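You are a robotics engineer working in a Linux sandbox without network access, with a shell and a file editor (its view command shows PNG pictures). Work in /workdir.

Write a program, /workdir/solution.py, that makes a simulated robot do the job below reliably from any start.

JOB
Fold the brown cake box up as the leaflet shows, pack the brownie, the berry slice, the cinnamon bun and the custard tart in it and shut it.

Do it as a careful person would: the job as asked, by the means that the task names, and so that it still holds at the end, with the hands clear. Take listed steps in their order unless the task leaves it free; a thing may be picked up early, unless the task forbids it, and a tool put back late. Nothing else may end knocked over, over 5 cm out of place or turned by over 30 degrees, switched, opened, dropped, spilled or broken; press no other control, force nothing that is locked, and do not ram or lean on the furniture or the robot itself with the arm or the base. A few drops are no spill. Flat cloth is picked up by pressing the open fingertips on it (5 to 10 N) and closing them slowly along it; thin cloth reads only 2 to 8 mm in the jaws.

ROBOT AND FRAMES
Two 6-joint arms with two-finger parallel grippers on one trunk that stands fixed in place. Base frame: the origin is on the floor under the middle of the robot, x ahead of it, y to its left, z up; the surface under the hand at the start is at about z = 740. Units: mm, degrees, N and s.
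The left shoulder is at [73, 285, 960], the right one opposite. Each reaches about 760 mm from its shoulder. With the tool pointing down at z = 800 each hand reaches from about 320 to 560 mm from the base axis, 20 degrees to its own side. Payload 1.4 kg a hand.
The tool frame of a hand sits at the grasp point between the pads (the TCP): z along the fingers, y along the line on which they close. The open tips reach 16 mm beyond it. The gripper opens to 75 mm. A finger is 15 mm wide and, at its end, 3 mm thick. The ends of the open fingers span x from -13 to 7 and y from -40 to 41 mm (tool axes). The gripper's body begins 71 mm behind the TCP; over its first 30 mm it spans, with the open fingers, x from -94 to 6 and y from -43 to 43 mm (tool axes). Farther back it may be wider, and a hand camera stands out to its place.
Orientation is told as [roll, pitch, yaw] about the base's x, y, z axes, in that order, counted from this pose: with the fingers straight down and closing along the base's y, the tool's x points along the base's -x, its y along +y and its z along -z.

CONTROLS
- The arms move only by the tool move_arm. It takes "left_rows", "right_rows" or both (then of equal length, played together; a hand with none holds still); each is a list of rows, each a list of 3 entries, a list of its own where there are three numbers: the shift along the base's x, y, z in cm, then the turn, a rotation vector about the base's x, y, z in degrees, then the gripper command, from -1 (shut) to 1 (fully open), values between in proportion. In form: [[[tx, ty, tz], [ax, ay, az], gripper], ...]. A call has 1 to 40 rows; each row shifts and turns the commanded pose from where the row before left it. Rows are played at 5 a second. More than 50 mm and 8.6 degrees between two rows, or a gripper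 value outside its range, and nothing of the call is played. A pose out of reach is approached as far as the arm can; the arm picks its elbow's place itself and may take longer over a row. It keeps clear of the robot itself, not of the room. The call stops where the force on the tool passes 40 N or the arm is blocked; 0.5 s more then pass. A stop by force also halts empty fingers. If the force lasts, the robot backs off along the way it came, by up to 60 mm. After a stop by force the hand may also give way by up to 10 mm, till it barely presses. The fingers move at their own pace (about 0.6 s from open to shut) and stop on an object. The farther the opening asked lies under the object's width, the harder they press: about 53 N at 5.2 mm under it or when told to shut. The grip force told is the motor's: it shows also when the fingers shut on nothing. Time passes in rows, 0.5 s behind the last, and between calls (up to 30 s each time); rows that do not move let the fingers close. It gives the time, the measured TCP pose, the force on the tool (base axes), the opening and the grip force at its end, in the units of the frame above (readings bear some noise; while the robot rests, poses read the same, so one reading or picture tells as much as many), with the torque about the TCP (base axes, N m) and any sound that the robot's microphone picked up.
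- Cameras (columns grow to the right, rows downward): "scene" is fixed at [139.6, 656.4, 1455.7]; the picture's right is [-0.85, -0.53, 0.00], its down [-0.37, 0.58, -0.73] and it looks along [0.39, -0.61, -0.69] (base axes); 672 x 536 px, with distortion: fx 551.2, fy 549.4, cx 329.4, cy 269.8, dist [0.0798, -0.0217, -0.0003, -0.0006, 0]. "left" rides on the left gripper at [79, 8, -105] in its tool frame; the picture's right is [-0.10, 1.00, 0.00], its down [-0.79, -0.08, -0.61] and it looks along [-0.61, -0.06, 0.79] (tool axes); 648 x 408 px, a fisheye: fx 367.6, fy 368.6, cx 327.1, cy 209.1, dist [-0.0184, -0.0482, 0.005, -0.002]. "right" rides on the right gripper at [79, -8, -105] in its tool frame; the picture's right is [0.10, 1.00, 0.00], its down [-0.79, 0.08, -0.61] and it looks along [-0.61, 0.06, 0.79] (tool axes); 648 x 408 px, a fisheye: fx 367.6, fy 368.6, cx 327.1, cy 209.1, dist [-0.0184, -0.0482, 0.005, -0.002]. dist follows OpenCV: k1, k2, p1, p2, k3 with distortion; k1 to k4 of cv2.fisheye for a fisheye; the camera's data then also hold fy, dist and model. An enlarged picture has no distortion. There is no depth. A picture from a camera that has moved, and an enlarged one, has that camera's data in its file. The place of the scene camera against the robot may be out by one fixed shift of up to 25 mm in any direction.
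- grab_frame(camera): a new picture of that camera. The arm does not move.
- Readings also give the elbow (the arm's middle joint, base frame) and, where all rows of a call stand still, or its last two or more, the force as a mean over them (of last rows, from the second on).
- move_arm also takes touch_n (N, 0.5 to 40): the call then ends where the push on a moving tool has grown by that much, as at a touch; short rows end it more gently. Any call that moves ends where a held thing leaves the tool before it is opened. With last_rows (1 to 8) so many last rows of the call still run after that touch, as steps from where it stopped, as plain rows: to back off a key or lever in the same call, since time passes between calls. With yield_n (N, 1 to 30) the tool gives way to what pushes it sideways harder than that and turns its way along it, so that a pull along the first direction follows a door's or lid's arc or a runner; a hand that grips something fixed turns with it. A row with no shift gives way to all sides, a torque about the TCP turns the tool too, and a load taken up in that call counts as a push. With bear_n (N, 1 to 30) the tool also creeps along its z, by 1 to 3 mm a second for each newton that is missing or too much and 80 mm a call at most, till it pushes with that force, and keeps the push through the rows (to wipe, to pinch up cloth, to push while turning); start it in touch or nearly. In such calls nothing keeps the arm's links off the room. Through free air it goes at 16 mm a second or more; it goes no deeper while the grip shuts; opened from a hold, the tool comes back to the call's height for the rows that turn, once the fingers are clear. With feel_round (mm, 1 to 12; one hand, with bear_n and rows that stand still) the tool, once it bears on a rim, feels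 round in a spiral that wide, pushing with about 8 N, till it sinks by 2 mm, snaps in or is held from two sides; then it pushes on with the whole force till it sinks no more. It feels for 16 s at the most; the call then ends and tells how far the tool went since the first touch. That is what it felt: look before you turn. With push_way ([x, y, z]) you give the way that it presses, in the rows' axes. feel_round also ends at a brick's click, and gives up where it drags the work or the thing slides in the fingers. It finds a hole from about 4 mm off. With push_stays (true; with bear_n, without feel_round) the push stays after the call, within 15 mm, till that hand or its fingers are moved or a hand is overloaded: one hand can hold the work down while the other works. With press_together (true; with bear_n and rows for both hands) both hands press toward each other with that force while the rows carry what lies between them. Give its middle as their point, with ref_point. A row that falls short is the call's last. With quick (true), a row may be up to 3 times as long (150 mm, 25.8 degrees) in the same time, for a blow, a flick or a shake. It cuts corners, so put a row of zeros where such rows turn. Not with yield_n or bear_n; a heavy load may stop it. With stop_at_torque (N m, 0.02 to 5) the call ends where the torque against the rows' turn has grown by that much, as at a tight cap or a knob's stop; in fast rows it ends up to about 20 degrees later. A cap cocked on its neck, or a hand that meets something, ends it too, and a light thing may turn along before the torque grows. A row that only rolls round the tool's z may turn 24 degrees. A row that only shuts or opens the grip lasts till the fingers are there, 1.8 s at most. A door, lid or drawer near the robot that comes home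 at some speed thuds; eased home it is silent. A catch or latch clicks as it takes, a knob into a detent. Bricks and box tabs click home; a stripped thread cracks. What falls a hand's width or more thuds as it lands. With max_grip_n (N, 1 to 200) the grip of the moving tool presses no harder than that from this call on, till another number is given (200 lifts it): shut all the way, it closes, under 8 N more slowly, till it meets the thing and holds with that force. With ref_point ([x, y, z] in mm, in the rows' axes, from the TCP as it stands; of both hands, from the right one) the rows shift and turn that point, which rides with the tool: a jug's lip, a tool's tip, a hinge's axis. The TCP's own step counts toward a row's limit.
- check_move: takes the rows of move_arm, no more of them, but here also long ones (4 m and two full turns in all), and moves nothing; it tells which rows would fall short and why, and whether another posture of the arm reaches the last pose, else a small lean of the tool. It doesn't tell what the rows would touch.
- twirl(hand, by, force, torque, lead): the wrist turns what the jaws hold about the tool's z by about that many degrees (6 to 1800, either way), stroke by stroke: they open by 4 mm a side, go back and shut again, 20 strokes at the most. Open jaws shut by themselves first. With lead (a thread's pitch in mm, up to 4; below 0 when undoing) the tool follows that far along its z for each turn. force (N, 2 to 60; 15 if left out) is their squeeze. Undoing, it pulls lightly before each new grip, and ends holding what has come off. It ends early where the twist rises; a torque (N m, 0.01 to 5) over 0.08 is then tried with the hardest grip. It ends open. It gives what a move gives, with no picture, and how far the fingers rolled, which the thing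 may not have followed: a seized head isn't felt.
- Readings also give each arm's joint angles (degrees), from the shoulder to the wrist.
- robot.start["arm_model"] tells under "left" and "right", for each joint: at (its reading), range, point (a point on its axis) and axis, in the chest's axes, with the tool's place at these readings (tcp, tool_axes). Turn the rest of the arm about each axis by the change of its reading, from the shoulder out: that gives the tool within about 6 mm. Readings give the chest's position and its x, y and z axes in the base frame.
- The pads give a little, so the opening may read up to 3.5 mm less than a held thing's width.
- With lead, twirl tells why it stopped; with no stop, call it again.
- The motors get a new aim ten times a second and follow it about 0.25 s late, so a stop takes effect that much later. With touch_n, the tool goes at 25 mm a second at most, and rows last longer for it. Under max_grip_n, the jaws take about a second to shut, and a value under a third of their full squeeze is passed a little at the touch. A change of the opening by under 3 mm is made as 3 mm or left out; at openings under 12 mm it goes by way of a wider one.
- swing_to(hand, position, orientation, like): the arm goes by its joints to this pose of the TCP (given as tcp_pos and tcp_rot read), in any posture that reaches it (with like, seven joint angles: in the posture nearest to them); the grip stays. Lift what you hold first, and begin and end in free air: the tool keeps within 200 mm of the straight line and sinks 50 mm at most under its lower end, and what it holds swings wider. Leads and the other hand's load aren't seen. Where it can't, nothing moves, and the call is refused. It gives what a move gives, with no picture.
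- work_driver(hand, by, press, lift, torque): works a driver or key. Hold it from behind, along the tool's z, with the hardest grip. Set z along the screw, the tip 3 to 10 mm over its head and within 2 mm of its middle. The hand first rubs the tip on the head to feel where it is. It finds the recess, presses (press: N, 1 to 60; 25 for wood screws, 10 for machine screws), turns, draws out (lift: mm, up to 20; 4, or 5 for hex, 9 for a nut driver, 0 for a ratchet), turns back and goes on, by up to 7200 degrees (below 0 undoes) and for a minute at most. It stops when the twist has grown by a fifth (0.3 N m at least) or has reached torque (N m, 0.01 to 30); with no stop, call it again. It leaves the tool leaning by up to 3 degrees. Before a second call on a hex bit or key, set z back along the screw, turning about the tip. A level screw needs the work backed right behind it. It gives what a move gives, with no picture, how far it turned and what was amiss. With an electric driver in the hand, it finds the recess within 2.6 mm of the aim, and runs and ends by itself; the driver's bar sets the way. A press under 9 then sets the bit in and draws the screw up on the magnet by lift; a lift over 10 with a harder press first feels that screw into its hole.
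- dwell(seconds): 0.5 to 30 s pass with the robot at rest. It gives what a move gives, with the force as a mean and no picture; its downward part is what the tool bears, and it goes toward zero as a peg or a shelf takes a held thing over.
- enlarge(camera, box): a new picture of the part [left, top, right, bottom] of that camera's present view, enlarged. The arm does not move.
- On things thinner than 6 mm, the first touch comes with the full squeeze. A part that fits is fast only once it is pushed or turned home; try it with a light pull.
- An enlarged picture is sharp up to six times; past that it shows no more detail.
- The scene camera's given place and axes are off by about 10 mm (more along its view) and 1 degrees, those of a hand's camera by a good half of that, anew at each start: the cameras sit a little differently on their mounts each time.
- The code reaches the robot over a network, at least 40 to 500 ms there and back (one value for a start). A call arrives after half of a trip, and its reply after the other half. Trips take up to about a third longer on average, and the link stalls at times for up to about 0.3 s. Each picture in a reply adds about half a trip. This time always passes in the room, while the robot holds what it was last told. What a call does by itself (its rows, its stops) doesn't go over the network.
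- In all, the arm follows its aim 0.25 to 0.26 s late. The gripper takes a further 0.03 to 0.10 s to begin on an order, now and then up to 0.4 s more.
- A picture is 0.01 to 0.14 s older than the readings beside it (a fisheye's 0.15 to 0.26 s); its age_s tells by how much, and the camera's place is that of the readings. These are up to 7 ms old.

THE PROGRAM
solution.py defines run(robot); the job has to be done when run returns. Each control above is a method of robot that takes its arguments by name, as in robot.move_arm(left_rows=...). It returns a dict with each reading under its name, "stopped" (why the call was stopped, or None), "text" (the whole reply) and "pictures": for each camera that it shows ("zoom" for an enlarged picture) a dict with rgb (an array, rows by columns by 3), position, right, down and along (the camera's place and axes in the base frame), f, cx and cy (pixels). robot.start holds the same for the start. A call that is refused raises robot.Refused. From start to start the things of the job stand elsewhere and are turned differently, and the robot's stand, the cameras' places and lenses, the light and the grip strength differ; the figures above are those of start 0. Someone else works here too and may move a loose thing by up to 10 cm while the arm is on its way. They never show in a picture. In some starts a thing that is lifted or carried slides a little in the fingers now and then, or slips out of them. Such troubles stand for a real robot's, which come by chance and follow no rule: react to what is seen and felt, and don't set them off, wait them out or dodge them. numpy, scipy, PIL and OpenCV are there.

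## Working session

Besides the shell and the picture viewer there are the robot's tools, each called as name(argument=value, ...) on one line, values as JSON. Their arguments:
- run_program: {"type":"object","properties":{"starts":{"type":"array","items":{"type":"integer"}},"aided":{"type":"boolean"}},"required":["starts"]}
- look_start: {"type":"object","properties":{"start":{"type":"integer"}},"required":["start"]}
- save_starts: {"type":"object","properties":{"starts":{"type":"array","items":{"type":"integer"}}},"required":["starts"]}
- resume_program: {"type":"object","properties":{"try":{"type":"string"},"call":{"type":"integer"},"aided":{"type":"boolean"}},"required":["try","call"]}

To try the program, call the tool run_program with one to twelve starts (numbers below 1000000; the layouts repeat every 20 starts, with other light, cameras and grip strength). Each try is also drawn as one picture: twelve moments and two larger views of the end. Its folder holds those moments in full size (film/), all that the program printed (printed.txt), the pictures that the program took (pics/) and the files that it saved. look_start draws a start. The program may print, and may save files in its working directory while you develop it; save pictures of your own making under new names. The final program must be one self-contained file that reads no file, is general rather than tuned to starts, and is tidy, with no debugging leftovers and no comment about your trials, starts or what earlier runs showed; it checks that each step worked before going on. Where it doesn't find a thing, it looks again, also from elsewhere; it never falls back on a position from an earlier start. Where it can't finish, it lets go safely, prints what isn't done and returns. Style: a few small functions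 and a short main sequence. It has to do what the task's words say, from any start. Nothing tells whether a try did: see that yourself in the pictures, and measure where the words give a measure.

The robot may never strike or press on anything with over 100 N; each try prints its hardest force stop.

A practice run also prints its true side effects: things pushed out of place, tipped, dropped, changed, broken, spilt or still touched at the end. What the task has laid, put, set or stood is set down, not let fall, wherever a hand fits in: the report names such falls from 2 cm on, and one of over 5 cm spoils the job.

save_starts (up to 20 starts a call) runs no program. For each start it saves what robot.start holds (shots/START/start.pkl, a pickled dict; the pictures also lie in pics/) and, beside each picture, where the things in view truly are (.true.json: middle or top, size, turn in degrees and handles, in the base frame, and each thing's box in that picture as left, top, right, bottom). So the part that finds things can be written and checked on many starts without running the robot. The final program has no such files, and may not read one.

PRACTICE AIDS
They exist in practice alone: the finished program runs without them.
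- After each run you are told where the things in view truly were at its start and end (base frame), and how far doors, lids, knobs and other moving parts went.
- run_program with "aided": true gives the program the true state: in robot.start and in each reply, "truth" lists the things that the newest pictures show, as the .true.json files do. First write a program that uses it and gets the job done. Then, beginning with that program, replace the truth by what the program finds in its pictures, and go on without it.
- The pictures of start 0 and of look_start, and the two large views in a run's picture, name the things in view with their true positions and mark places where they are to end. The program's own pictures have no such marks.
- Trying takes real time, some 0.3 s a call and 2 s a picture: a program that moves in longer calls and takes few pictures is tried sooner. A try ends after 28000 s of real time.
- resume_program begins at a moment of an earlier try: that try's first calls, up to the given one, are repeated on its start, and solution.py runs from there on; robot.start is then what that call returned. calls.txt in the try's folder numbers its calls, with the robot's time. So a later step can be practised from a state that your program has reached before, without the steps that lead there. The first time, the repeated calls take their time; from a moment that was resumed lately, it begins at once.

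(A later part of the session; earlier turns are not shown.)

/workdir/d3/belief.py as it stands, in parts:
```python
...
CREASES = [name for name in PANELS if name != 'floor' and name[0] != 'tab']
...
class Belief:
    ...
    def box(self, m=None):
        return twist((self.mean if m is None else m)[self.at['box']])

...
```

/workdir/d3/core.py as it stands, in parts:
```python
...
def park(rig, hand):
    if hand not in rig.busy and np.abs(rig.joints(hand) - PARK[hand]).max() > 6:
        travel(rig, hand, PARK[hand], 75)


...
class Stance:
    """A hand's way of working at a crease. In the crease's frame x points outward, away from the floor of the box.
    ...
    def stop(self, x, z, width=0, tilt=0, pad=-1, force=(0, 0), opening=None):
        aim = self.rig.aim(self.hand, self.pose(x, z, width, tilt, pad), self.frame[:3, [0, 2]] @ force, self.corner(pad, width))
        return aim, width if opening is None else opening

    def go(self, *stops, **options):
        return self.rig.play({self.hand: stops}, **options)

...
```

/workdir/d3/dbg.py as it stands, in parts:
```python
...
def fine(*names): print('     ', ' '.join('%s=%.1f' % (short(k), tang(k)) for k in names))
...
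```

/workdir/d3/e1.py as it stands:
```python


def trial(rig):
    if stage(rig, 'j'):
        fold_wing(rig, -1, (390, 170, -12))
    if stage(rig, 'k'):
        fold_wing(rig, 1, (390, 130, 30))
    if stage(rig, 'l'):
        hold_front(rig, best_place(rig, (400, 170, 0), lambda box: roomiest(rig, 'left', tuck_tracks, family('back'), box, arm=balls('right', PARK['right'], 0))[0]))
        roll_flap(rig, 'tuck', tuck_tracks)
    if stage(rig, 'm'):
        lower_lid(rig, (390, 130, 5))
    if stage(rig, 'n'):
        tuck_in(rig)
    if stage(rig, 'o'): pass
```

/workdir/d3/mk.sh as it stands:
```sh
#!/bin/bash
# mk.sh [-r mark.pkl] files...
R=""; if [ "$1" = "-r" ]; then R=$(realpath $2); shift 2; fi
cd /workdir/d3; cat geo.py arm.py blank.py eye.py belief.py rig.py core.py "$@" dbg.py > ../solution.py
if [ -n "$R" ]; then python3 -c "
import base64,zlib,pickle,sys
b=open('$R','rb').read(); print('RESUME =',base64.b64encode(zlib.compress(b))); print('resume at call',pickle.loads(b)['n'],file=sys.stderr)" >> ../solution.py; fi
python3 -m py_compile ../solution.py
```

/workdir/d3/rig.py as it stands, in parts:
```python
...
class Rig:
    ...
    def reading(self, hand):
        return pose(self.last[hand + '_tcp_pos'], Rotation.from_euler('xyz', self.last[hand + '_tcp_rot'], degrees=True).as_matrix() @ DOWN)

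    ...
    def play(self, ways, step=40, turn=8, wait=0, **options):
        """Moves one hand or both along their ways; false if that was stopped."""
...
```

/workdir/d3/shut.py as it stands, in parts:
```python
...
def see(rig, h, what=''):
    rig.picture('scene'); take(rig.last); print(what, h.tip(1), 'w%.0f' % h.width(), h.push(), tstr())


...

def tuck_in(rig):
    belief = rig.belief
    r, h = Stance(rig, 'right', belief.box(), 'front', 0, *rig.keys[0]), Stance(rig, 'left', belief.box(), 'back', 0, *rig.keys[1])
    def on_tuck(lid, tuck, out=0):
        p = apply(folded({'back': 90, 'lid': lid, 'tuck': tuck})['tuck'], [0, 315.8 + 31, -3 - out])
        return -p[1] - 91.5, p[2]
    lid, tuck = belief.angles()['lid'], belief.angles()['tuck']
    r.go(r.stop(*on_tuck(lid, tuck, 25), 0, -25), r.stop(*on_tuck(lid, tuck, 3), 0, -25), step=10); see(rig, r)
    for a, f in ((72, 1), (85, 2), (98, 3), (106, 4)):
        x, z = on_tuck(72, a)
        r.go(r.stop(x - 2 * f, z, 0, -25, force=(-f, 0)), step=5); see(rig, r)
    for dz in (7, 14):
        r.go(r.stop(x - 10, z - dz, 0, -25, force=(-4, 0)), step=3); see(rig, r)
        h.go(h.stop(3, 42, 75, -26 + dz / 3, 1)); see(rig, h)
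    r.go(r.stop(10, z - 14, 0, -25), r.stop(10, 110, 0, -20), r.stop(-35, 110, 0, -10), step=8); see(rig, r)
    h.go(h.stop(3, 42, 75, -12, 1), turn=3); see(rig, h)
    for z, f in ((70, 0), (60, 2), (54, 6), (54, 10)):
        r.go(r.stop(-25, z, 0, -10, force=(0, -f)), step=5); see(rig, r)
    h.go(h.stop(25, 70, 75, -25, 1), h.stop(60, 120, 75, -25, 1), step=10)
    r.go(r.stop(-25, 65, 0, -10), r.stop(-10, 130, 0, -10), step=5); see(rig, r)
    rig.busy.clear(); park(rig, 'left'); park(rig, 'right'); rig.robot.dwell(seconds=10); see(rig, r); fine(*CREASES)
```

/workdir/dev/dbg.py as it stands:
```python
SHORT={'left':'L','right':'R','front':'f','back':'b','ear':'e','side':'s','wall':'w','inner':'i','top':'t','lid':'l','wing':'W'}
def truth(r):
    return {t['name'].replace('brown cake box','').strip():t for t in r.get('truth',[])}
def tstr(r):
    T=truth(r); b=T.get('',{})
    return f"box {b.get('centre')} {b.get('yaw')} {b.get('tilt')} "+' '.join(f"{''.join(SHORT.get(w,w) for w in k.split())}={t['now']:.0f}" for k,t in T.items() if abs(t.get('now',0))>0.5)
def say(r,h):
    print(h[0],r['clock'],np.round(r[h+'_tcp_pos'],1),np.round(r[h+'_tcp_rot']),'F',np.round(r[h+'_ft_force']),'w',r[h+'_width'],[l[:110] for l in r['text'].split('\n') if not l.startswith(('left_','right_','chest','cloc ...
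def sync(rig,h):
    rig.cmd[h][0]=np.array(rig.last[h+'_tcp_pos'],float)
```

```bash
cd /workdir; cat d3/dbg.py d3/off.py; ls runs/065*/ runs/065*/film | head -60; cat runs/065*/printed.txt | tail -60
```

```text
import pickle
np.set_printoptions(precision=1, suppress=True, linewidth=200)
LOG = []
TRUE = {}
NAMES = {'front wall': 'front', 'wall top': 'rim', 'inner wall': 'inner', 'back wall': 'back', 'lid': 'lid', 'lid flap': 'tuck'}
for _n, _s in (('left', -1), ('right', 1)):
    NAMES.update({_n + ' side': ('side', _s), _n + ' front ear': ('ear', _s, -1), _n + ' back ear': ('ear', _s, 1), _n + ' lid wing': ('wing', _s)})
def short(k): return k if isinstance(k, str) else k[0] + ''.join('-+'[s > 0] for s in k[1:])
def take(r):
    for t in r.get('truth') or []:
        n = t['name'].replace('brown cake box', '').strip()
        TRUE[NAMES.get(n, n or 'box')] = t
def tang(k): return TRUE.get(k, {}).get('now', np.nan)
def tstr(r=None):
    if r: take(r)
    b = TRUE.get('box', {})
    return 'T[%s %s%s %s]' % (' '.join('%.0f' % v for v in b.get('centre', [])), b.get('yaw'), ' tilt%s' % b['tilt'] if b.get('tilt') else '', changed('T', {k: t['now'] for k, t in TRUE.items() if 'now' in t}))
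SEEN = {}
def changed(kind, d):
    out = [(k, a) for k, a in d.items() if abs(a - SEEN.get((kind, k), 0)) > 2]
    SEEN.update({(kind, k): a for k, a in out})
    return ' '.join('%s=%.0f' % (short(k), a) for k, a in out)
def bstr(b, m=None):
    x = (b.mean if m is None else m)[b.at['box']]
    return 'B[%.0f %.0f %.1f %.1f %s]' % (*x[:3], x[5], changed('B', b.angles(m)))
def note(rig, ways):
    take(rig.last)
    odd = [re.sub(r' \(the readings.*|, approached as far as the arm can| on the tool passed its limit| \((left|right) hand\)', '', l)[:130] for l in rig.last['text'].split('\n') if not l.startswith(('left_', 'right_', 'chest', 'clock', 'stops so')) and 'joints allow' not in l]
    if odd: print('  ! %.0f' % rig.last['clock'], odd)
    LOG.append({'r': {k: v for k, v in rig.last.items() if k != 'pictures'}, 'cmd': dict(rig.command)})
def noted(rig, name, pic, camera, mean, matched, sought):
    take(rig.last)
    im = pic['rgb'].copy()
    i, uv, n, outline = visible_edges(pic, rig.belief.places(mean, camera))
    for p, o in zip(uv, outline): cv2.circle(im, tuple((p * 8).astype(int).tolist()), 8, (0, 255, 255) if o else (255, 0, 0), -1, cv2.LINE_AA, 3)
    k = len(LOG); cv2.imwrite('v%03d_%s.jpg' % (k, name), im[:, :, ::-1])
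    LOG.append({'r': {k: v for k, v in rig.last.items() if k != 'pictures'}, 'pic': {k: v for k, v in pic.items() if k not in ('grey', 'brown', 'clear')}, 'cam': name, 'mean': mean, 'cov': rig.belief.cov.copy(), 'mount': dict(rig.mount), 'told': rig.told, 'true': dict(TRUE)})
    if VERBOSE: print('  v%03d %s %d/%d' % (k, name, matched, sought), bstr(rig.belief, mean), tstr())
VERBOSE = False
def tell(rig, hand, what=''):
    r = rig.last
    print('  ' + what, apply(inv(rig.belief.box()) @ rig.tool(hand), TIP).round(), 'w%.1f/%.0f' % (r[hand + '_width'], r[hand + '_gripper_force']), 'F', (rig.push(hand) @ rig.belief.box()[:3, :3]).round(), tstr())
def fine(*names): print('     ', ' '.join('%s=%.1f' % (short(k), tang(k)) for k in names))
def tips(rig, h):
    T = inv(rig.belief.box()) @ rig.tool(h); w = rig.width(h)
    return np.round(apply(T, [[0, -w / 2, 16], [0, w / 2, 16]]), 1)
def say(rig, h, what=''):
    r = rig.last
    print(what, '%.0fs' % r['clock'], h[0], *tips(rig, h), 'w%.1f/%.0fN' % (r[h + '_width'], r[h + '_gripper_force']), 'F', np.round(-np.array(r[h + '_ft_force']) @ rig.belief.box()[:3, :3]), tstr())
class Counted:
    def __init__(s, robot, n): s.r, s.n, s.start, s.Refused = robot, n, robot.start, robot.Refused
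    def __getattr__(s, k):
        def f(**kw):
            out = getattr(s.r, k)(**kw); s.n += 1; take(out); return out
        return f
def mark(rig, name):
    d = {k: v for k, v in rig.__dict__.items() if k not in ('robot', 'belief', 'last')}
    pickle.dump({'rig': d, 'belief': rig.belief.__dict__, 'last': {k: v for k, v in rig.last.items() if k != 'pictures'}, 'n': rig.robot.n, 'name': name, 'true': TRUE}, open('mark_%s.pkl' % name, 'wb'))
    print('== mark', name, 'call', rig.robot.n, '%.0fs' % rig.last['clock'], tstr())
STAGE = [None]
def stage(rig, name):
    """True if this stage is to be run."""
    if STAGE[0] in (None, name):
        STAGE[0] = None; mark(rig, name); return True
    return False
def run(robot):
    take(robot.start)
    if 'RESUME' in globals():
        import base64, zlib
        d = pickle.loads(zlib.decompress(base64.b64decode(RESUME)))
        rig = Rig.__new__(Rig); rig.furniture, rig.table_edge, rig.busy = [], 0, set(); rig.__dict__.update(d['rig']); rig.belief = Belief(); rig.belief.__dict__.update(d['belief'])
        rig.last, rig.robot, STAGE[0] = d['last'], Counted(robot, d['n']), d['name']; TRUE.update(d['true'])
    else: rig = Rig(Counted(robot, 0))
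    try: trial(rig)
    except Exception as e:
        import traceback; print('CRASH', repr(e), [(f.name, f.lineno) for f in traceback.extract_tb(e.__traceback__)][2:], tstr())
    finally: pickle.dump(LOG, open('log.pkl', 'wb'))
import json,pickle,os,sys,time
_d='/workdir/d3'
for _f in os.environ.get('MODS','geo').split(): exec(open(f'{_d}/{_f}.py').read())
np.set_printoptions(precision=2,suppress=True,linewidth=170)
def load(f):
    p=json.load(open(f.replace('.png','.json')))
    p={k:(np.array(v,float) if isinstance(v,list) else v) for k,v in p.items()}
    p['rgb']=cv2.imread(f)[:,:,::-1].copy(); return p
def save(f,rgb): cv2.imwrite(f,np.ascontiguousarray(rgb[:,:,::-1]))
def start(i):
    s=pickle.load(open(f'/workdir/shots/{i}/start.pkl','rb')); th={}
    for c in('scene','left','right'):
        for x in json.load(open(f'/workdir/shots/{i}/pics/000_{c}.true.json'))['things']: th[x['name'].replace('brown cake box','').strip()]=x
    return s,th
def sheet(ims,cols,f,scale=1):
    ims=[cv2.resize(i,None,fx=scale,fy=scale,interpolation=cv2.INTER_AREA) if scale!=1 else i for i in ims]
    h=max(i.shape[0] for i in ims);w=max(i.shape[1] for i in ims)
    W=np.full((h*((len(ims)+cols-1)//cols),w*cols,3),255,np.uint8)
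    for k,i in enumerate(ims): W[k//cols*h:k//cols*h+i.shape[0],k%cols*w:k%cols*w+i.shape[1]]=i if i.ndim==3 else i[...,None]
    save(f,W)
def dots(im,uv,col=(0,255,255),r=1):
    for p in uv:
        if np.all(np.abs(p)<5000): cv2.circle(im,tuple((p*8).astype(int).tolist()),int(r*8),col,-1,cv2.LINE_AA,3)
    return im
def tool_of(r,h): return pose(r[h+'_tcp_pos'],Rotation.from_euler('xyz',r[h+'_tcp_rot'],degrees=True).as_matrix()@DOWN)
class Fake:
    def __init__(s): s.furniture,s.table_edge,s.busy,s.belief=[],0,set(),Belief()
    def width(s,h): return 0
def B(x,y,yaw): return pose([x,y,740],rot(Z,yaw))
def angs(**k):
    a={n:0 for n in CREASES}
    for n in CREASES:
        for key,v in k.items():
            if key in (n, n[0]): a[n]=v
    return a
def why(rig,hand,track,box,A,moving,arm):
    worst={}
    for i,part in enumerate(track):
        for j,(T,w) in enumerate(part):
            q=ik(hand,T)
            if np.isnan(q[0]): worst['reach']=(-99,i,j); continue
            b=balls(hand,q,w); palm=b[:-11][b[:-11,3]>12]; m=np.minimum(q-LOW,HIGH-q)
            d={'j%d'%(k+1):3*m[k] for k in range(6)}
            d.update(elbow=2*(q[2]-30),body=clearance(b[:-3],BODY+rig.furniture),card=3*clearance(b,cards(box,A,moving if i else ())),arm=gap(b,arm)-35,own=gap(palm,b[-3:]),table=(palm[:,2]-palm[:,3]).min()-TABLE+10)
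            for k,v in d.items():
                if v<worst.get(k,(30,))[0]: worst[k]=(v,i,j)
    return ' '.join('%s %.0f@%d.%d'%(k,*v) for k,v in sorted(worst.items(),key=lambda x:x[1][0])[:3])
runs/065_start30/:
calls.txt
film
film.png
log.pkl
mark_m.pkl
mark_n.pkl
mark_o.pkl
pics
printed.txt
solution.py
v004_scene.jpg
v008_right.jpg
v011_left.jpg
v012_left.jpg
v022_right.jpg

runs/065_start30/film:
00_659s.png
01_786s.png
02_834s.png
03_858s.png
04_867s.png
05_872s.png
06_876s.png
07_878s.png
08_886s.png
09_891s.png
10_895s.png
11_922s.png
== mark m call 449 820s T[421 173 741 0.0 inner=96 front=90 rim=85 ear--=90 tuck=60 side-=91 wing-=96 side+=90 lid=47 ear-+=96 wing+=95 back=26 ear+-=90 ear++=96]
  place room 1 [390. 155. -11.]
  hold [ 10. -90.  14.] w8.5/55 F [ -0.  -3. -18.] T[413 157 742 -12.0 back=16]
  plan right tracks room 48 (0, -1, 20)
  plan left tracks room 22 (0, 1, 35)
B[398 137 737.6 -3.5 front=89 rim=91 inner=90 back=29 lid=27 tuck=90 side-=91 ear--=90 ear-+=97 wing-=95 side+=89 ear+-=90 ear++=96 wing+=96]
 [27.1 40.1] w0 [-3.4  0.1] T[410 136 741 -14.0 back=50]
 [-6.1 52.4] w0 [-6.7 -3.7] T[410 136 741 -14.0 lid=54 back=91]
 [-6.3 46. ] w27 [-2.  -0.4] T[411 136 743 -15.0 tilt1 lid=62]
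 [-6.3 46.6] w75 [-2.2  0.5] T[412 136 745 -15.0 tilt2 ]
 [-7.9 45. ] w75 [-4.2  1.7] T[414 136 744 -16.0 tilt2 lid=72]
 [ 3.  43.1] w75 [ 0.5 -1.1] T[413 138 741 -15.0 lid=76 ear-+=92 back=86 ear++=91]
True B[402 142 737.7 -14.4 back=87 lid=75 tuck=48] T[413 138 741 -15.0 ]
== mark n call 477 867s T[413 138 741 -15.0 ]
 [13.9 88.5] w0 [-1. -1.] T[413 138 741 -15.0 ]
 [-1.6 87. ] w0 [-1.7  0. ] T[413 138 741 -15.0 ]
 [-8.9 82.7] w0 [-1.4 -1.3] T[415 141 741 -15.0 tuck=69]
 [-16.1  79.5] w0 [-1.4 -1.3] T[415 143 741 -15.0 tuck=82]
 [-22.9  78.6] w0 [-5.  -0.8] T[417 145 741 -15.0 tuck=91 ear-+=90]
 [-24.   71.7] w0 [-4.7 -0.9] T[417 147 741 -15.0 lid=80]
 [ 7.7 43.7] w75 [-0.  -0.6] T[426 149 741 -19.0 tuck=89]
 [-26.9  66.5] w0 [-1.4 -0.9] T[426 150 741 -19.0 ]
 [ 7.2 45.1] w75 [-3.8 -5.9] T[427 149 741 -20.0 ]
 [-36.2 111.6] w0 [-1.7  0. ] T[427 148 741 -20.0 ]
 [-2.2 52.3] w75 [ -3.8 -11.6] T[432 134 741 -19.0 ]
 [-29.2  85.5] w0 [ -4.9 -24.1] T[432 134 741 -19.0 inner=85 rim=95]
 [-26.8  78.1] w0 [ -7.1 -29.7] T[432 134 741 -19.0 ]
  ! 893 ['stopped in row 3: the force at 44 N']
 [-31.1  86.8] w0 [ -3.6 -14.3] T[432 134 741 -19.0 ]
  ! 895 ['stopped in row 8: the force at 44 N']
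 [-32.   86.3] w0 [ -3.5 -14.4] T[432 134 741 -19.0 ]
 [ -7.  116.1] w0 [0.  1.6] T[426 121 742 -19.0 ]
 [656.8 193. ] w75 [-0.3 -1. ] T[426 121 742 -19.0 ]
      front=89.5 rim=95.0 inner=84.8 back=86.3 lid=80.1 tuck=89.1 side-=91.3 ear--=89.6 ear-+=89.5 wing-=95.3 side+=89.9 ear+-=89.9 ear++=91.2 wing+=94.9
== mark o call 514 911s T[426 121 742 -19.0 ]
```

View /workdir/runs/065_start30/film.png

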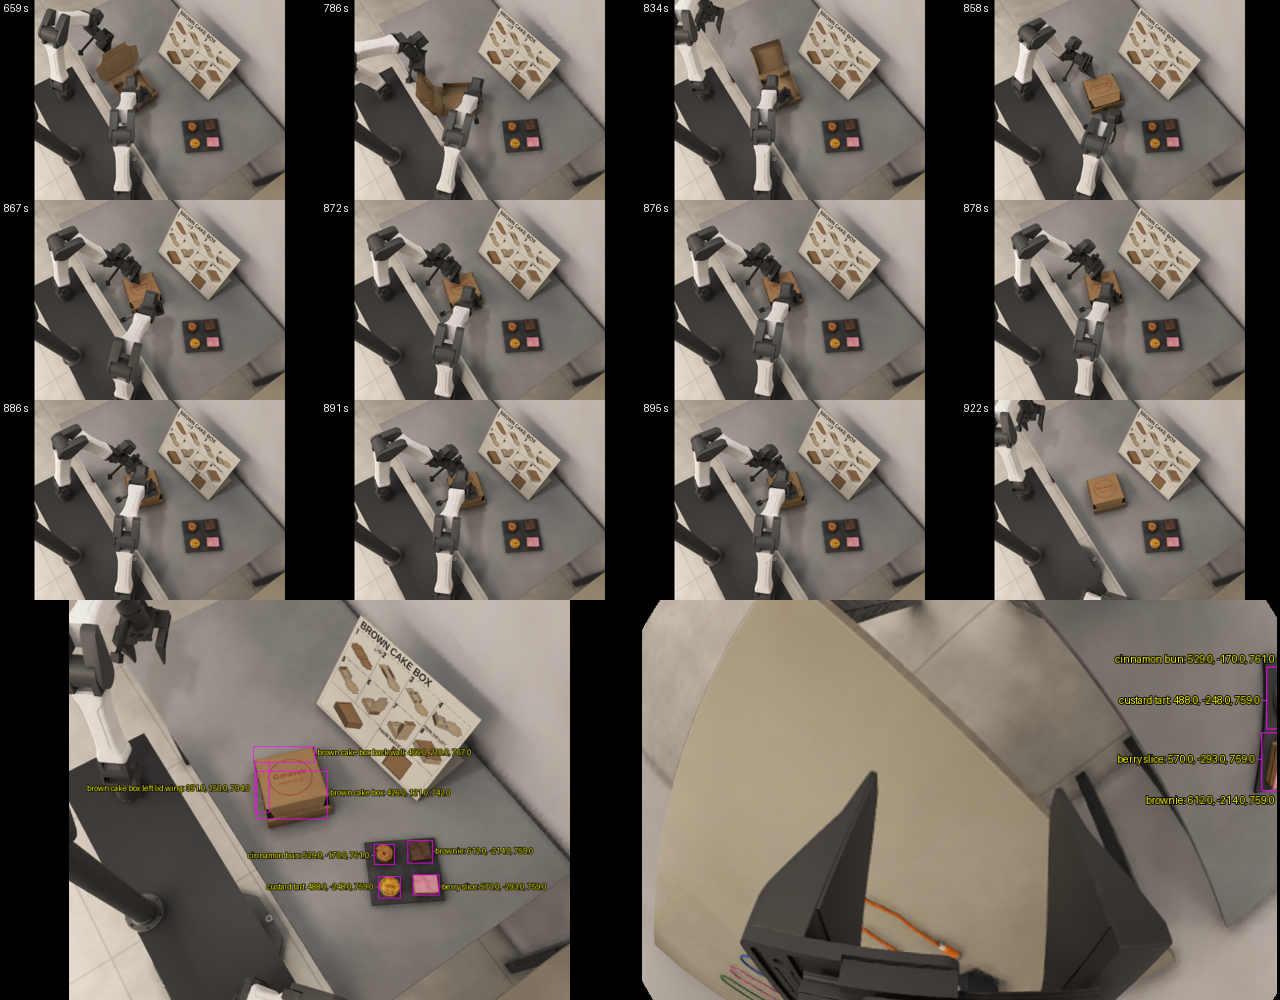

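```bash
cd /workdir; ls runs/065_start30/pics | head -80 | tr '\n' ' '; cat d2/lib2.py
```

```text
516_left.json 516_left.png 522_scene.json 522_scene.png 526_right.json 526_right.png 529_left.json 529_left.png 533_scene.json 533_scene.png 535_scene.json 535_scene.png 537_scene.json 537_scene.png 539_scene.json 539_scene.png 541_scene.json 541_scene.png 544_scene.json 544_scene.png 545_right.json 545_right.png 547_scene.json 547_scene.png 549_scene.json 549_scene.png 551_scene.json 551_scene.png 553_scene.json 553_scene.png 555_scene.json 555_scene.png 557_scene.json 557_scene.png 559_scene.json 559_scene.png 561_scene.json 561_scene.png 563_scene.json 563_scene.png 565_scene.json 565_scene.png 567_scene.json 567_scene.png 569_scene.json 569_scene.png 571_scene.json 571_scene.png 573_scene.json 573_scene.png 575_scene.json 575_scene.png 578_scene.json 578_scene.png 582_scene.json 582_scene.png 

# ---------------------------------------------------------------- tracks

def tool_pose(tips, way, camera):
    """The tool with the middle of its fingertips at a point, pointing this way, its camera toward that side."""
    z = unit(way)
    x = unit(camera - np.dot(camera, z) * z)
    return pose(np.asarray(tips, float) - 16 * z, np.column_stack([x, np.cross(z, x), z]))


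def back(T, by):
    return T @ pose(-by * Z)


def room(hand, track, things):
    """The least room, in mm, that the arm has at these (pose, opening); a degree of a joint counts as 3."""
    least = np.inf
    for T, width in track:
        q = ik(hand, T)
        if margin(q) < 0:
            return -99 + margin(q)
        b = balls(hand, q, width)
        body = b[b[:, 3] > 12]
        least = min(least, 3 * margin(q), 2 * (q[2] - 30), chest_gap(b), gap(b, things), (body[:, 2] - body[:, 3]).min() - TABLE + 10)
    return least


def swept(hand, track, spare=35):
    return np.vstack([balls(hand, ik(hand, T), width) for T, width in track]) + [0, 0, 0, spare]


def roll_track(box, angles, name, grasp, most, rest):
    """Comes to a flap, pinches it, turns it about its crease and back to where it will rest, and lets go."""
    def at(angle):
        return box @ folded({**angles, name: angle})[name] @ grasp

    start = angles[name]
    come = [(back(at(start), 70), 64), (at(start), 64)]
    turn = [(at(a), 0) for a in [*np.linspace(start, most, 13), most, *np.linspace(most, rest, 6)]]
    return come, turn, [(at(rest), 26), (back(at(rest), 70), 26)]


def ear_tracks(box, angles, s, t, most=140):
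    for side in (87, 80):
        for lean in (0, 15, -15, 30):
            for c in (-1, 1):
                grasp = tool_pose([s * 120, t * (127 + 3 * c), 1.5], rot(Z, s * t * lean) @ (-s * X), c * t * Y)
                yield (side, lean, c), roll_track(box, {**angles, ('side', s): side}, ('ear', s, t), grasp, most, 88)


def obstacles(rig, but=()):
    """Balls on what stands about, and on the box's raised panels but those named."""
    P = apply(rig.belief.box(), edge_points(folded(rig.belief.angles()))[0])
    P = P[(P[:, 2] > TABLE + 9) & ~owned_by(but)][::2]
    return np.vstack([np.c_[P, np.zeros(len(P))], [[0, 0, 0, 0]]])


def roomiest(hand, options, things, enough=40):
    """Of these (key, parts of a track), the first with enough room, or else that with the most."""
    best = (-np.inf, None)
    for key, parts in options:
        best = max(best, (room(hand, [k for part in parts for k in part[::3] + part[-1:]], things), key, parts), key=lambda b: b[0])
        if best[0] > enough:
            break
    print('  plan', hand, 'room %.0f' % best[0], best[1])
    if best[0] < 0:
        raise Trouble('no room')
    return best[1:]


def follow(rig, hand, track, force=None, **options):
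    if not rig.play({hand: [(rig.aim(hand, T, force), width) for T, width in track]}, **options):
        raise Trouble('stopped')


def rise(rig, hand, height=130):
    T = rig.tool(hand)
    if T[2, 3] < TABLE + height - 20:
        rig.go(hand, pose(Z * (TABLE + height - T[2, 3])) @ T, step=30, max_grip_n=200)


def arrive(rig, hand, T, width):
    """Swings the hand over to a pose, by way of poses high above the box."""
    rise(rig, hand)
    rig.swing(hand, pose(Z * max(0, TABLE + 130 - T[2, 3])) @ T, width)
    follow(rig, hand, [(T, width)], step=25)
    rig.command[hand] = rig.reading(hand)


def park(rig, hand):
    rise(rig, hand)
    rig.swing(hand, pose([330, 430 * SIDE[hand], 930], DOWN))


def pin_tracks(hand, box, spots):
    for lean in (15, 30, 45):
        for spot in spots:
            p = apply(box, [*spot, CARD])
            out = unit((p - [60, 300 * SIDE[hand], 0]) * [1, 1, 0])
            for turn in (0, 35, -35):
                for roll in (0, 45, -45, 90, -90):
                    T = tool_pose(p + 3 * Z, rot(Z, turn) @ rot(np.cross(out, Z), lean) @ -Z, rot(Z, turn + roll) @ -out)
                    yield (lean, spot, turn, roll), [[(pose(70 * Z) @ T, 0), (T, 0)]]


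def push(rig, hand):
    return -np.array(rig.last[hand + '_ft_force'])


def pin(rig, hand, spots, things, force=14):
    """Holds the box down with shut fingers on one of these spots."""
    (high, low), = roomiest(hand, pin_tracks(hand, rig.belief.box(), spots), things)[1]
    arrive(rig, hand, *high)
    follow(rig, hand, [(pose(8 * Z) @ low[0], 0)], step=20)
    rig.settle(hand, pose(8 * Z) @ low[0], 2)
    for _ in range(8):
        pressed = -push(rig, hand)[2]
        if pressed > force - 4:
            break
        rig.go(hand, pose(Z * (rig.tool(hand) - low[0])[2, 3]) @ low[0], force=-min(force, pressed + 10) * Z, step=8)
    print('  pin', apply(inv(rig.belief.box()) @ rig.tool(hand), TIP), push(rig, hand))


def tell(rig, hand, what=''):
    r = rig.last
    print('  ' + what, apply(inv(rig.belief.box()) @ rig.tool(hand), TIP).round(), 'w%.1f/%.0f' % (r[hand + '_width'], r[hand + '_gripper_force']), 'F', (push(rig, hand) @ rig.belief.box()[:3, :3]).round(), tstr())


def fold_ear(rig, s, t, most=140, press=0):
    name = ('ear', s, t)
    things = obstacles(rig, family(('side', s)))
    key, parts = roomiest('left', ear_tracks(rig.belief.box(), rig.belief.angles(), s, t, most), things, 50)
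    arrive(rig, 'left', *parts[0][0])
    rig.look('left', shifted=5)
    come, turn, go = dict(ear_tracks(rig.belief.box(), rig.belief.angles(), s, t, most))[key]
    follow(rig, 'left', come, step=20)
    rig.grip('left', 0, max_grip_n=25, wait=8)
    follow(rig, 'left', turn[:14], -press * Z, step=12, turn=6); tell(rig, 'left', 'most')
    follow(rig, 'left', turn[14:], step=12, turn=8)
    rig.grip('left', go[0][1], max_grip_n=200, wait=2)
    follow(rig, 'left', go, step=20)
    rig.belief.loosen(('side', s), 4)
    rig.belief.expect(name, 85, 10)
    rig.look('left', shifted=10)
    print(bstr(rig.belief), tstr())


def between(A, B, count):
    """Poses from A to B, both lying flat."""
    turn = untwist(B @ inv(A))[5]
    return [pose(A[:3, 3] + f * (B - A)[:3, 3], rot(Z, f * turn) @ A[:3, :3]) for f in np.linspace(0, 1, count)]


def carry_tracks(box, angles, goal, tip=0):
    for lean in (0, 20, -20):
        for s in (s for s in (-1, 1) if angles['side', s] > 55):
            for v in (25, -25):
                for c in (-1, 1):
                    grasp = folded({('side', s): 86})['side', s] @ tool_pose([s * 112, v, 1.5], rot(Z, lean) @ (-s * X), c * Y)
                    way = [(B @ grasp, 0) for B in between(box, goal, 10)]
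                    yield (lean, s, v, c), ([(pose(70 * Z) @ way[0][0], 64), (way[0][0], 64)], way, [(way[-1][0], 40), (pose(70 * Z) @ way[-1][0], 40)],
                                            [(goal @ hinge([0, -91.5, 0], X, a) @ grasp, 0) for a in np.linspace(0, tip, 8)])


def carry(rig, x, y, yaw, tip=0):
    belief = rig.belief
    goal = pose([x, y, belief.box()[2, 3]], rot(Z, yaw))
    key, parts = roomiest('left', carry_tracks(belief.box(), belief.angles(), goal, tip), obstacles(rig, PANELS))
    arrive(rig, 'left', *parts[0][0])
    rig.look('left', shifted=5)
    come, way, go, arc = dict(carry_tracks(belief.box(), belief.angles(), goal, tip))[key]
    follow(rig, 'left', come, step=20)
    rig.grip('left', 0, max_grip_n=30, wait=8); tell(rig, 'left', 'pinch')
    follow(rig, 'left', way, -1.5 * Z, step=15, turn=3, wait=1)
    if tip:
        rig.grip('left', 0, max_grip_n=200, wait=1)
        for part in (arc, arc[::-1]):
            follow(rig, 'left', part, -4 * Z, step=15, turn=4); tell(rig, 'left', 'tip')
    rig.grip('left', go[0][1], max_grip_n=200, wait=2)
    follow(rig, 'left', go, step=20)
    belief.mean[belief.at['box'][[0, 1, 5]]] = x, y, yaw
    rig.look('left', shifted=8)
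    print('carried', bstr(rig.belief), tstr())


class Stance:
    """A hand's way of working in a frame that rides with the box: its fingers close along the frame's x, its camera
    lies toward c * y, and it leans toward the camera. Pad 1 is the one at larger x, pad -1 the other, 0 their middle."""

    def __init__(self, rig, hand, local, c, lean):
        self.rig, self.hand, self.local, self.c, self.lean = rig, hand, local, c, lean

    def frame(self):
        return self.rig.belief.box() @ self.local

    def corner(self, pad, width):
        return np.array([np.interp(self.lean, [-5, 5], [-5, 6.5]), self.c * pad * width / 2, 16])

    def pose(self, point, pad=0, width=0, tilt=0):
        """The tool's pose with that pad's tip at the point, the hand tilted toward smaller x."""
        R = rot(Y, -tilt) @ rot(X, -self.c * self.lean) @ np.column_stack([self.c * Y, self.c * X, -Z])
        return self.frame() @ pose(np.asarray(point, float) - R @ self.corner(pad, width), R)

    def stop(self, point, pad=0, width=0, tilt=0, force=(0, 0, 0), opening=None):
        aim = self.rig.aim(self.hand, self.pose(point, pad, width, tilt), self.frame()[:3, :3] @ force, self.corner(pad, width))
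        return aim, width if opening is None else opening

    def go(self, *stops, **options):
        return self.rig.play({self.hand: stops}, **options)

    def width(self):
        return self.rig.width(self.hand)

    def tip(self, pad=0, more=0):
        return apply(inv(self.frame()) @ self.rig.tool(self.hand), self.corner(pad, self.width() + more))

    def tilt(self):
        across = self.c * self.frame()[:3, :3].T @ self.rig.tool(self.hand)[:3, 1]
        return np.degrees(np.arcsin(across[2]))

    def push(self):
        return push(self.rig, self.hand) @ self.frame()[:3, :3]

    def share(self):
        """How much of the hand's push pad -1 bears, by the torque at the wrist."""
        R, last = self.rig.reading(self.hand)[:3, :3], self.rig.last
        force, moment = np.array(last[self.hand + '_ft_force']) @ R, 1000 * np.array(last[self.hand + '_moment']) @ R
        return 0.5 - self.c * (moment[0] + 16 * force[1]) / min(force[2], -5) / 78


def crease_frame(name, offset=0):
    """A frame under a flat flap's crease, with x toward its free edge."""
    _, at, axis, _ = PANELS[name]
    return pose(np.array([*at, 0]) + offset * np.abs(axis), np.column_stack([np.cross(Z, axis), -axis, Z]))


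def stances(rig, hand, name, offsets, leans, keys):
    for lean in leans:
        for offset in offsets:
            for c in (-1, 1):
                h = Stance(rig, hand, crease_frame(name, offset), c, lean)
                yield (offset, c, lean), [[(h.pose(*key), key[2])] for key in keys]


def choose(rig, hand, name, offsets, leans, keys, things):
    (offset, c, lean), _ = roomiest(hand, stances(rig, hand, name, offsets, leans, keys), things)
    return Stance(rig, hand, crease_frame(name, offset), c, lean)


PRESS, BIAS, GRIP = 24, 2, 12


def bite(h, name, inside, most):
    """One fingertip holds the card down inside a crease; the other pad takes the flap's edge, and the hand tilts."""
    h.go(h.stop([-inside, 0, 16], -1, 75, 0), h.stop([-inside, 0, 6], -1, 75, 0), step=15, max_grip_n=200)
    level, s = 0, ''
    for i in range(16):
        pressed = -h.push()[2]
        if pressed > PRESS - 6:
            s += '%.2f ' % h.share()
            if 0.55 < h.share() < 0.87:
                break
            level += np.clip(4 * (0.7 - h.share()), -1.3, 1.3)
        h.go(h.stop([-inside, 0, h.tip(-1)[2]], -1, 75, level, -min(PRESS, pressed + 10) * Z), step=8)
    s += 'n%d lv%.1f F%.0f,%.0f t%.1f z%.1f ' % (i, level, *h.push()[::2], h.tilt(), h.tip(-1)[2])
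    h.rig.grip(h.hand, 0, max_grip_n=GRIP, wait=4)
    s += 'w%.0f/%.0f sh%.1f a%.0f |' % (h.width(), h.rig.last[h.hand + '_gripper_force'], h.share(), tang(name))
    for tilts in ((level + 2, level + 4, 6, 12, 18, 24), (30, 36), (43, 50)):
        if h.width() > 1.2 and tilts[0] < most:
            at, level = h.tip(-1, 6), tilts[-1]
            h.go(*[h.stop(at, -1, h.width() + 6, tilt, (-BIAS, 0, -PRESS), 0) for tilt in tilts], step=30)
            s += ' %.0f(%.0f,%.0f;%.0f,%.0f)' % (tang(name), h.tip(-1)[0], h.width(), *h.push()[::2])
    held, at = h.width(), h.tip(-1, 6)
    widths = [held, *np.arange(held, 75, 8), 75, 75]
    h.go(*[h.stop(at, -1, w + 6, level, -4 * Z, lag) for w, lag in zip(widths[1:], widths)], h.stop(at + 10 * Z, -1, 81, min(level, 15), opening=75), step=20, max_grip_n=200)
    print(s, 'rest %.0f' % tang(name))
    return held


def lift_flap(rig, name, offsets, reach, most, done):
    inside = 69 - reach
    keys = [([-inside - 10, 0, 95], -1, 75, 0), ([-inside, 0, 3], -1, 75, -3), ([-inside, 0, 3], -1, 55, most), ([-5, 0, 3], -1, 10, most)]
    h = choose(rig, 'left', name, offsets, (10, 20, 0, -10), keys, obstacles(rig))
    arrive(rig, 'left', h.pose(*keys[0]), 75)
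    rig.look(h.hand, shifted=5)
    for _ in range(6):
        held = bite(h, name, inside, most)
        h.go(h.stop(*keys[0]), step=25)
        rig.look(h.hand, shifted=8, skip=family(name))
        if done(held):
            return
    raise Trouble('flap')


def roll_front(rig):
    keys = [([x, 0, z], -1, w, tilt) for x, z, w, tilt in (
        (128, 70, 0, -30), (122, 7, 0, -35), (92, 7, 0, -35), (70, 22, 0, -35), (45, 52, 0, -30), (12, 78, 0, -25), (-12, 80, 14, -25), (-30, 68, 36, -25),
        (-36, 54, 41, -18), (-34, 36, 37, -8), (-24, 22, 27, 0), (-11, 16, 14, 0))]
    h = choose(rig, 'right', 'front', (0, -20, -40), (0, 10, -10, 20, -20, 30), keys, obstacles(rig, [('ear', s, -1) for s in (-1, 1)] + family('front')))
    arm = swept('right', [(h.pose(*key), key[2]) for key in keys[5:]])
    pin(rig, 'left', [(u, 118) for u in (0, 40, -40)], np.vstack([obstacles(rig), arm]))
    arrive(rig, 'right', h.pose(*keys[0]), 0)
    rig.look('right', shifted=5, skip=family('front'))
    for k in keys[1:]:
        ok = h.go(h.stop(*k), step=10, turn=4); tell(rig, 'right', '')
        if not ok:
            return
    rig.grip('right', 0, max_grip_n=30, wait=5); tell(rig, 'right', 'pinch')
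    h.go(h.stop([-3, 0, 18], 0, 45), h.stop([-3, 0, 110], 0, 45), step=15, max_grip_n=200); tell(rig, 'right', 'free')
    for name in ('front', 'rim', 'inner', ('side', 1), ('side', -1), ('ear', 1, -1), ('ear', -1, -1)):
        rig.belief.expect(name, 90, 2)
    rig.look('right')
```

```bash
cd /workdir && python3 - <<'E'
s=open('d3/shut.py').read()
i=s.index('def tuck_in')
s=s[:i]+'''def tuck_in(rig):
    belief = rig.belief
    r, h = Stance(rig, 'right', belief.box(), 'front', 0, *rig.keys[0]), Stance(rig, 'left', belief.box(), 'back', 0, *rig.keys[1])
    r.go(r.stop(30, 92, 0, -35), r.stop(0, 88, 0, -35), step=10)
    for x, z, f in ((-15, 82, 3), (-28, 80, 6), (-30, 72, 6), (-28, 64, 6)):
        rig.play({'right': [r.stop(x, z, 0, -35, force=(-f, 0))], 'left': [h.stop(3, 42, 75, -26, 1, (-f, 0))]}, step=5); see(rig, r); fine('back', 'lid', 'tuck')
    rig.play({'right': [r.stop(10, 64, 0, -35)], 'left': [h.stop(3, 42, 75, -26, 1)]}, step=5); see(rig, r); fine('back', 'lid', 'tuck')
    h.go(h.stop(25, 70, 75, -25, 1), h.stop(60, 120, 75, -25, 1), step=10)
    r.go(r.stop(15, 110, 0, -20), r.stop(-30, 110, 0, 0), r.stop(-30, 90, 0, 0), step=12); see(rig, r); fine('back', 'lid', 'tuck')
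    for _ in range(2):
        rig.play({'right': [(rig.command['right'], 0)]}, wait=15, bear_n=10, push_way=[0, 0, -1]); rig.command['right'] = rig.reading('right'); see(rig, r); fine('back', 'lid', 'tuck')
    r.go(r.stop(-25, 65, 0, -10), r.stop(-10, 130, 0, -10), step=5); see(rig, r)
    rig.busy.clear(); park(rig, 'left'); park(rig, 'right'); rig.robot.dwell(seconds=10); see(rig, r); fine(*CREASES)
'''
open('d3/shut.py','w').write(s)
E
d3/mk.sh -r runs/065_start30/mark_n.pkl carry.py flaps.py lid.py shut.py e1.py
```

```text
resume at call 477
```

resume_program(try="runs/065_start30", call=477, aided=true)

```text
start 30: the program ran to its end; ended at 916 s after 24 calls; force stops 0; side effects: none; picture: runs/066_start30/film.png
truly, at the start (base frame, mm): brown cake box middle [368.0, 164.0, 741.0], turned 2.0 degrees; brownie middle [612.0, -214.0, 759.0], turned -116.0 degrees; brown cake box inside top [368.0, 166.0, 743.0], turned 2.0 degrees; berry slice middle [570.0, -293.0, 759.0], turned -122.0 degrees; cinnamon bun middle [529.0, -170.0, 761.0], turned -99.0 degrees; custard tart middle [488.0, -248.0, 759.0], turned -119.0 degrees; brown cake box front wall middle [372.0, 47.0, 741.0], turned to -0.0 degrees (shut 90.0, open 0.0); brown cake box left front ear middle [260.0, 43.0, 741.0], turned to -0.0 degrees (shut 90.0, open 0.0); brown cake box wall top middle [373.0, 18.0, 741.0], turned to -0.0 degrees (shut 90.0, open 0.0); brown cake box left side middle [256.0, 160.0, 741.0], turned to 0.0 degrees (shut 90.0, open 0.0); brown cake box inner wall middle [374.0, -10.0, 741.0], turned to -0.0 degrees (shut 90.0, open 0.0); brown cake box right front ear middle [484.0, 51.0, 741.0], turned to -0.0 degrees (shut 90.0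, open 0.0); brown cake box right side middle [480.0, 168.0, 741.0], turned to 0.0 degrees (shut 90.0, open 0.0); brown cake box back wall middle [364.0, 282.0, 741.0], turned to -0.0 degrees (shut 90.0, open 0.0); brown cake box left back ear middle [252.0, 277.0, 741.0], turned to 0.0 degrees (shut 90.0, open 0.0); brown cake box right back ear middle [476.0, 285.0, 741.0], turned to 0.0 degrees (shut 90.0, open 0.0)
truly, at the end (base frame, mm): brown cake box middle [419.0, 149.0, 742.0], turned -18.0 degrees; brownie middle [612.0, -214.0, 759.0], turned -116.0 degrees; brown cake box inside top [420.0, 150.0, 743.0], turned -18.0 degrees; berry slice middle [570.0, -293.0, 759.0], turned -122.0 degrees; cinnamon bun middle [529.0, -170.0, 761.0], turned -99.0 degrees; custard tart middle [488.0, -248.0, 759.0], turned -119.0 degrees; brown cake box left back ear middle [393.0, 251.0, 766.0], turned to 89.5 degrees (shut 90.0, open 0.0); brown cake box back wall middle [448.0, 237.0, 767.0], turned to 87.7 degrees (shut 90.0, open 0.0); brown cake box left lid wing middle [344.0, 178.0, 769.0], turned to 95.5 degrees (shut 90.0, open 0.0); brown cake box left side middle [338.0, 176.0, 767.0], turned to 91.3 degrees (shut 90.0, open 0.0)
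truly, parts that move: brown cake box front wall turns from 90 (shut) to 0 (open) degrees: -0 at the start, -0 to 90.4 on the way, 89.5 at the end; brown cake box left front ear turns from 90 (shut) to 0 (open) degrees: -0 at the start, -0 to 89.9 on the way, 89.6 at the end; brown cake box wall top turns from 90 (shut) to 0 (open) degrees: -0 at the start, -0 to 85 on the way, 84.7 at the end; brown cake box left side turns from 90 (shut) to 0 (open) degrees: 0 at the start, 0 to 91.4 on the way, 91.3 at the end; brown cake box inner wall turns from 90 (shut) to 0 (open) degrees: -0 at the start, -0 to 95.8 on the way, 94.5 at the end; brown cake box right front ear turns from 90 (shut) to 0 (open) degrees: -0 at the start, -0 to -0 on the way, -0 at the end; brown cake box right side turns from 90 (shut) to 0 (open) degrees: 0 at the start, 0 to 89.9 on the way, 89.9 at the end; brown cake box back wall turns from 90 (shut) to 0 (open) degrees: -0 at the start, -0 to 90.7 on the way, 87.7 at the end
== mark n call 477 867s T[413 138 741 -15.0 back=86 lid=76 ear-+=92 tuck=58 wing-=96 ear++=91 side-=91 rim=85 wing+=95 front=90 inner=94 ear--=90 side+=90 ear+-=90]
 [-18.3  86.1] w0 [-3.8  0.3] T[418 144 741 -17.0 tuck=75]
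      back=85.9 lid=76.7 tuck=74.6
 [-29.4  84.8] w0 [-6.8 -2.6] T[421 149 741 -18.0 lid=80 ear-+=90 tuck=83]
      back=86.2 lid=79.5 tuck=83.0
 [-31.5  76.7] w0 [-5.  -1.4] T[421 151 741 -18.0 tuck=96]
      back=86.2 lid=79.1 tuck=96.4
 [-31.8  70. ] w0 [-4.2 -1.8] T[421 151 741 -18.0 tuck=101]
      back=86.4 lid=81.0 tuck=100.6
 [ 9.3 64.7] w0 [1.7 1. ] T[419 149 742 -18.0 lid=82 tuck=92]
      back=86.5 lid=81.8 tuck=91.7
 [-31.6  93.6] w0 [ 0.  -0.2] T[419 149 742 -18.0 ]
      back=86.5 lid=81.8 tuck=91.7
 [-29.9  42.4] w0 [  0.8 -10.9] T[419 149 741 -18.0 lid=94 tuck=85]
      back=87.7 lid=94.5 tuck=85.2
 [-30.   42.3] w0 [ -1.3 -12.1] T[419 149 741 -18.0 ]
      back=87.7 lid=94.6 tuck=85.2
 [-12.1 121.6] w0 [0.1 1.1] T[419 149 742 -18.0 ]
 [649.2 196.4] w75 [-0.3 -0.8] T[419 149 742 -18.0 ]
      front=89.5 rim=84.7 inner=94.5 back=87.7 lid=94.5 tuck=85.3 side-=91.3 ear--=89.6 ear-+=89.5 wing-=95.5 side+=89.9 ear+-=89.9 ear++=89.5 wing+=94.2
== mark o call 501 905s T[419 149 742 -18.0 ]
```

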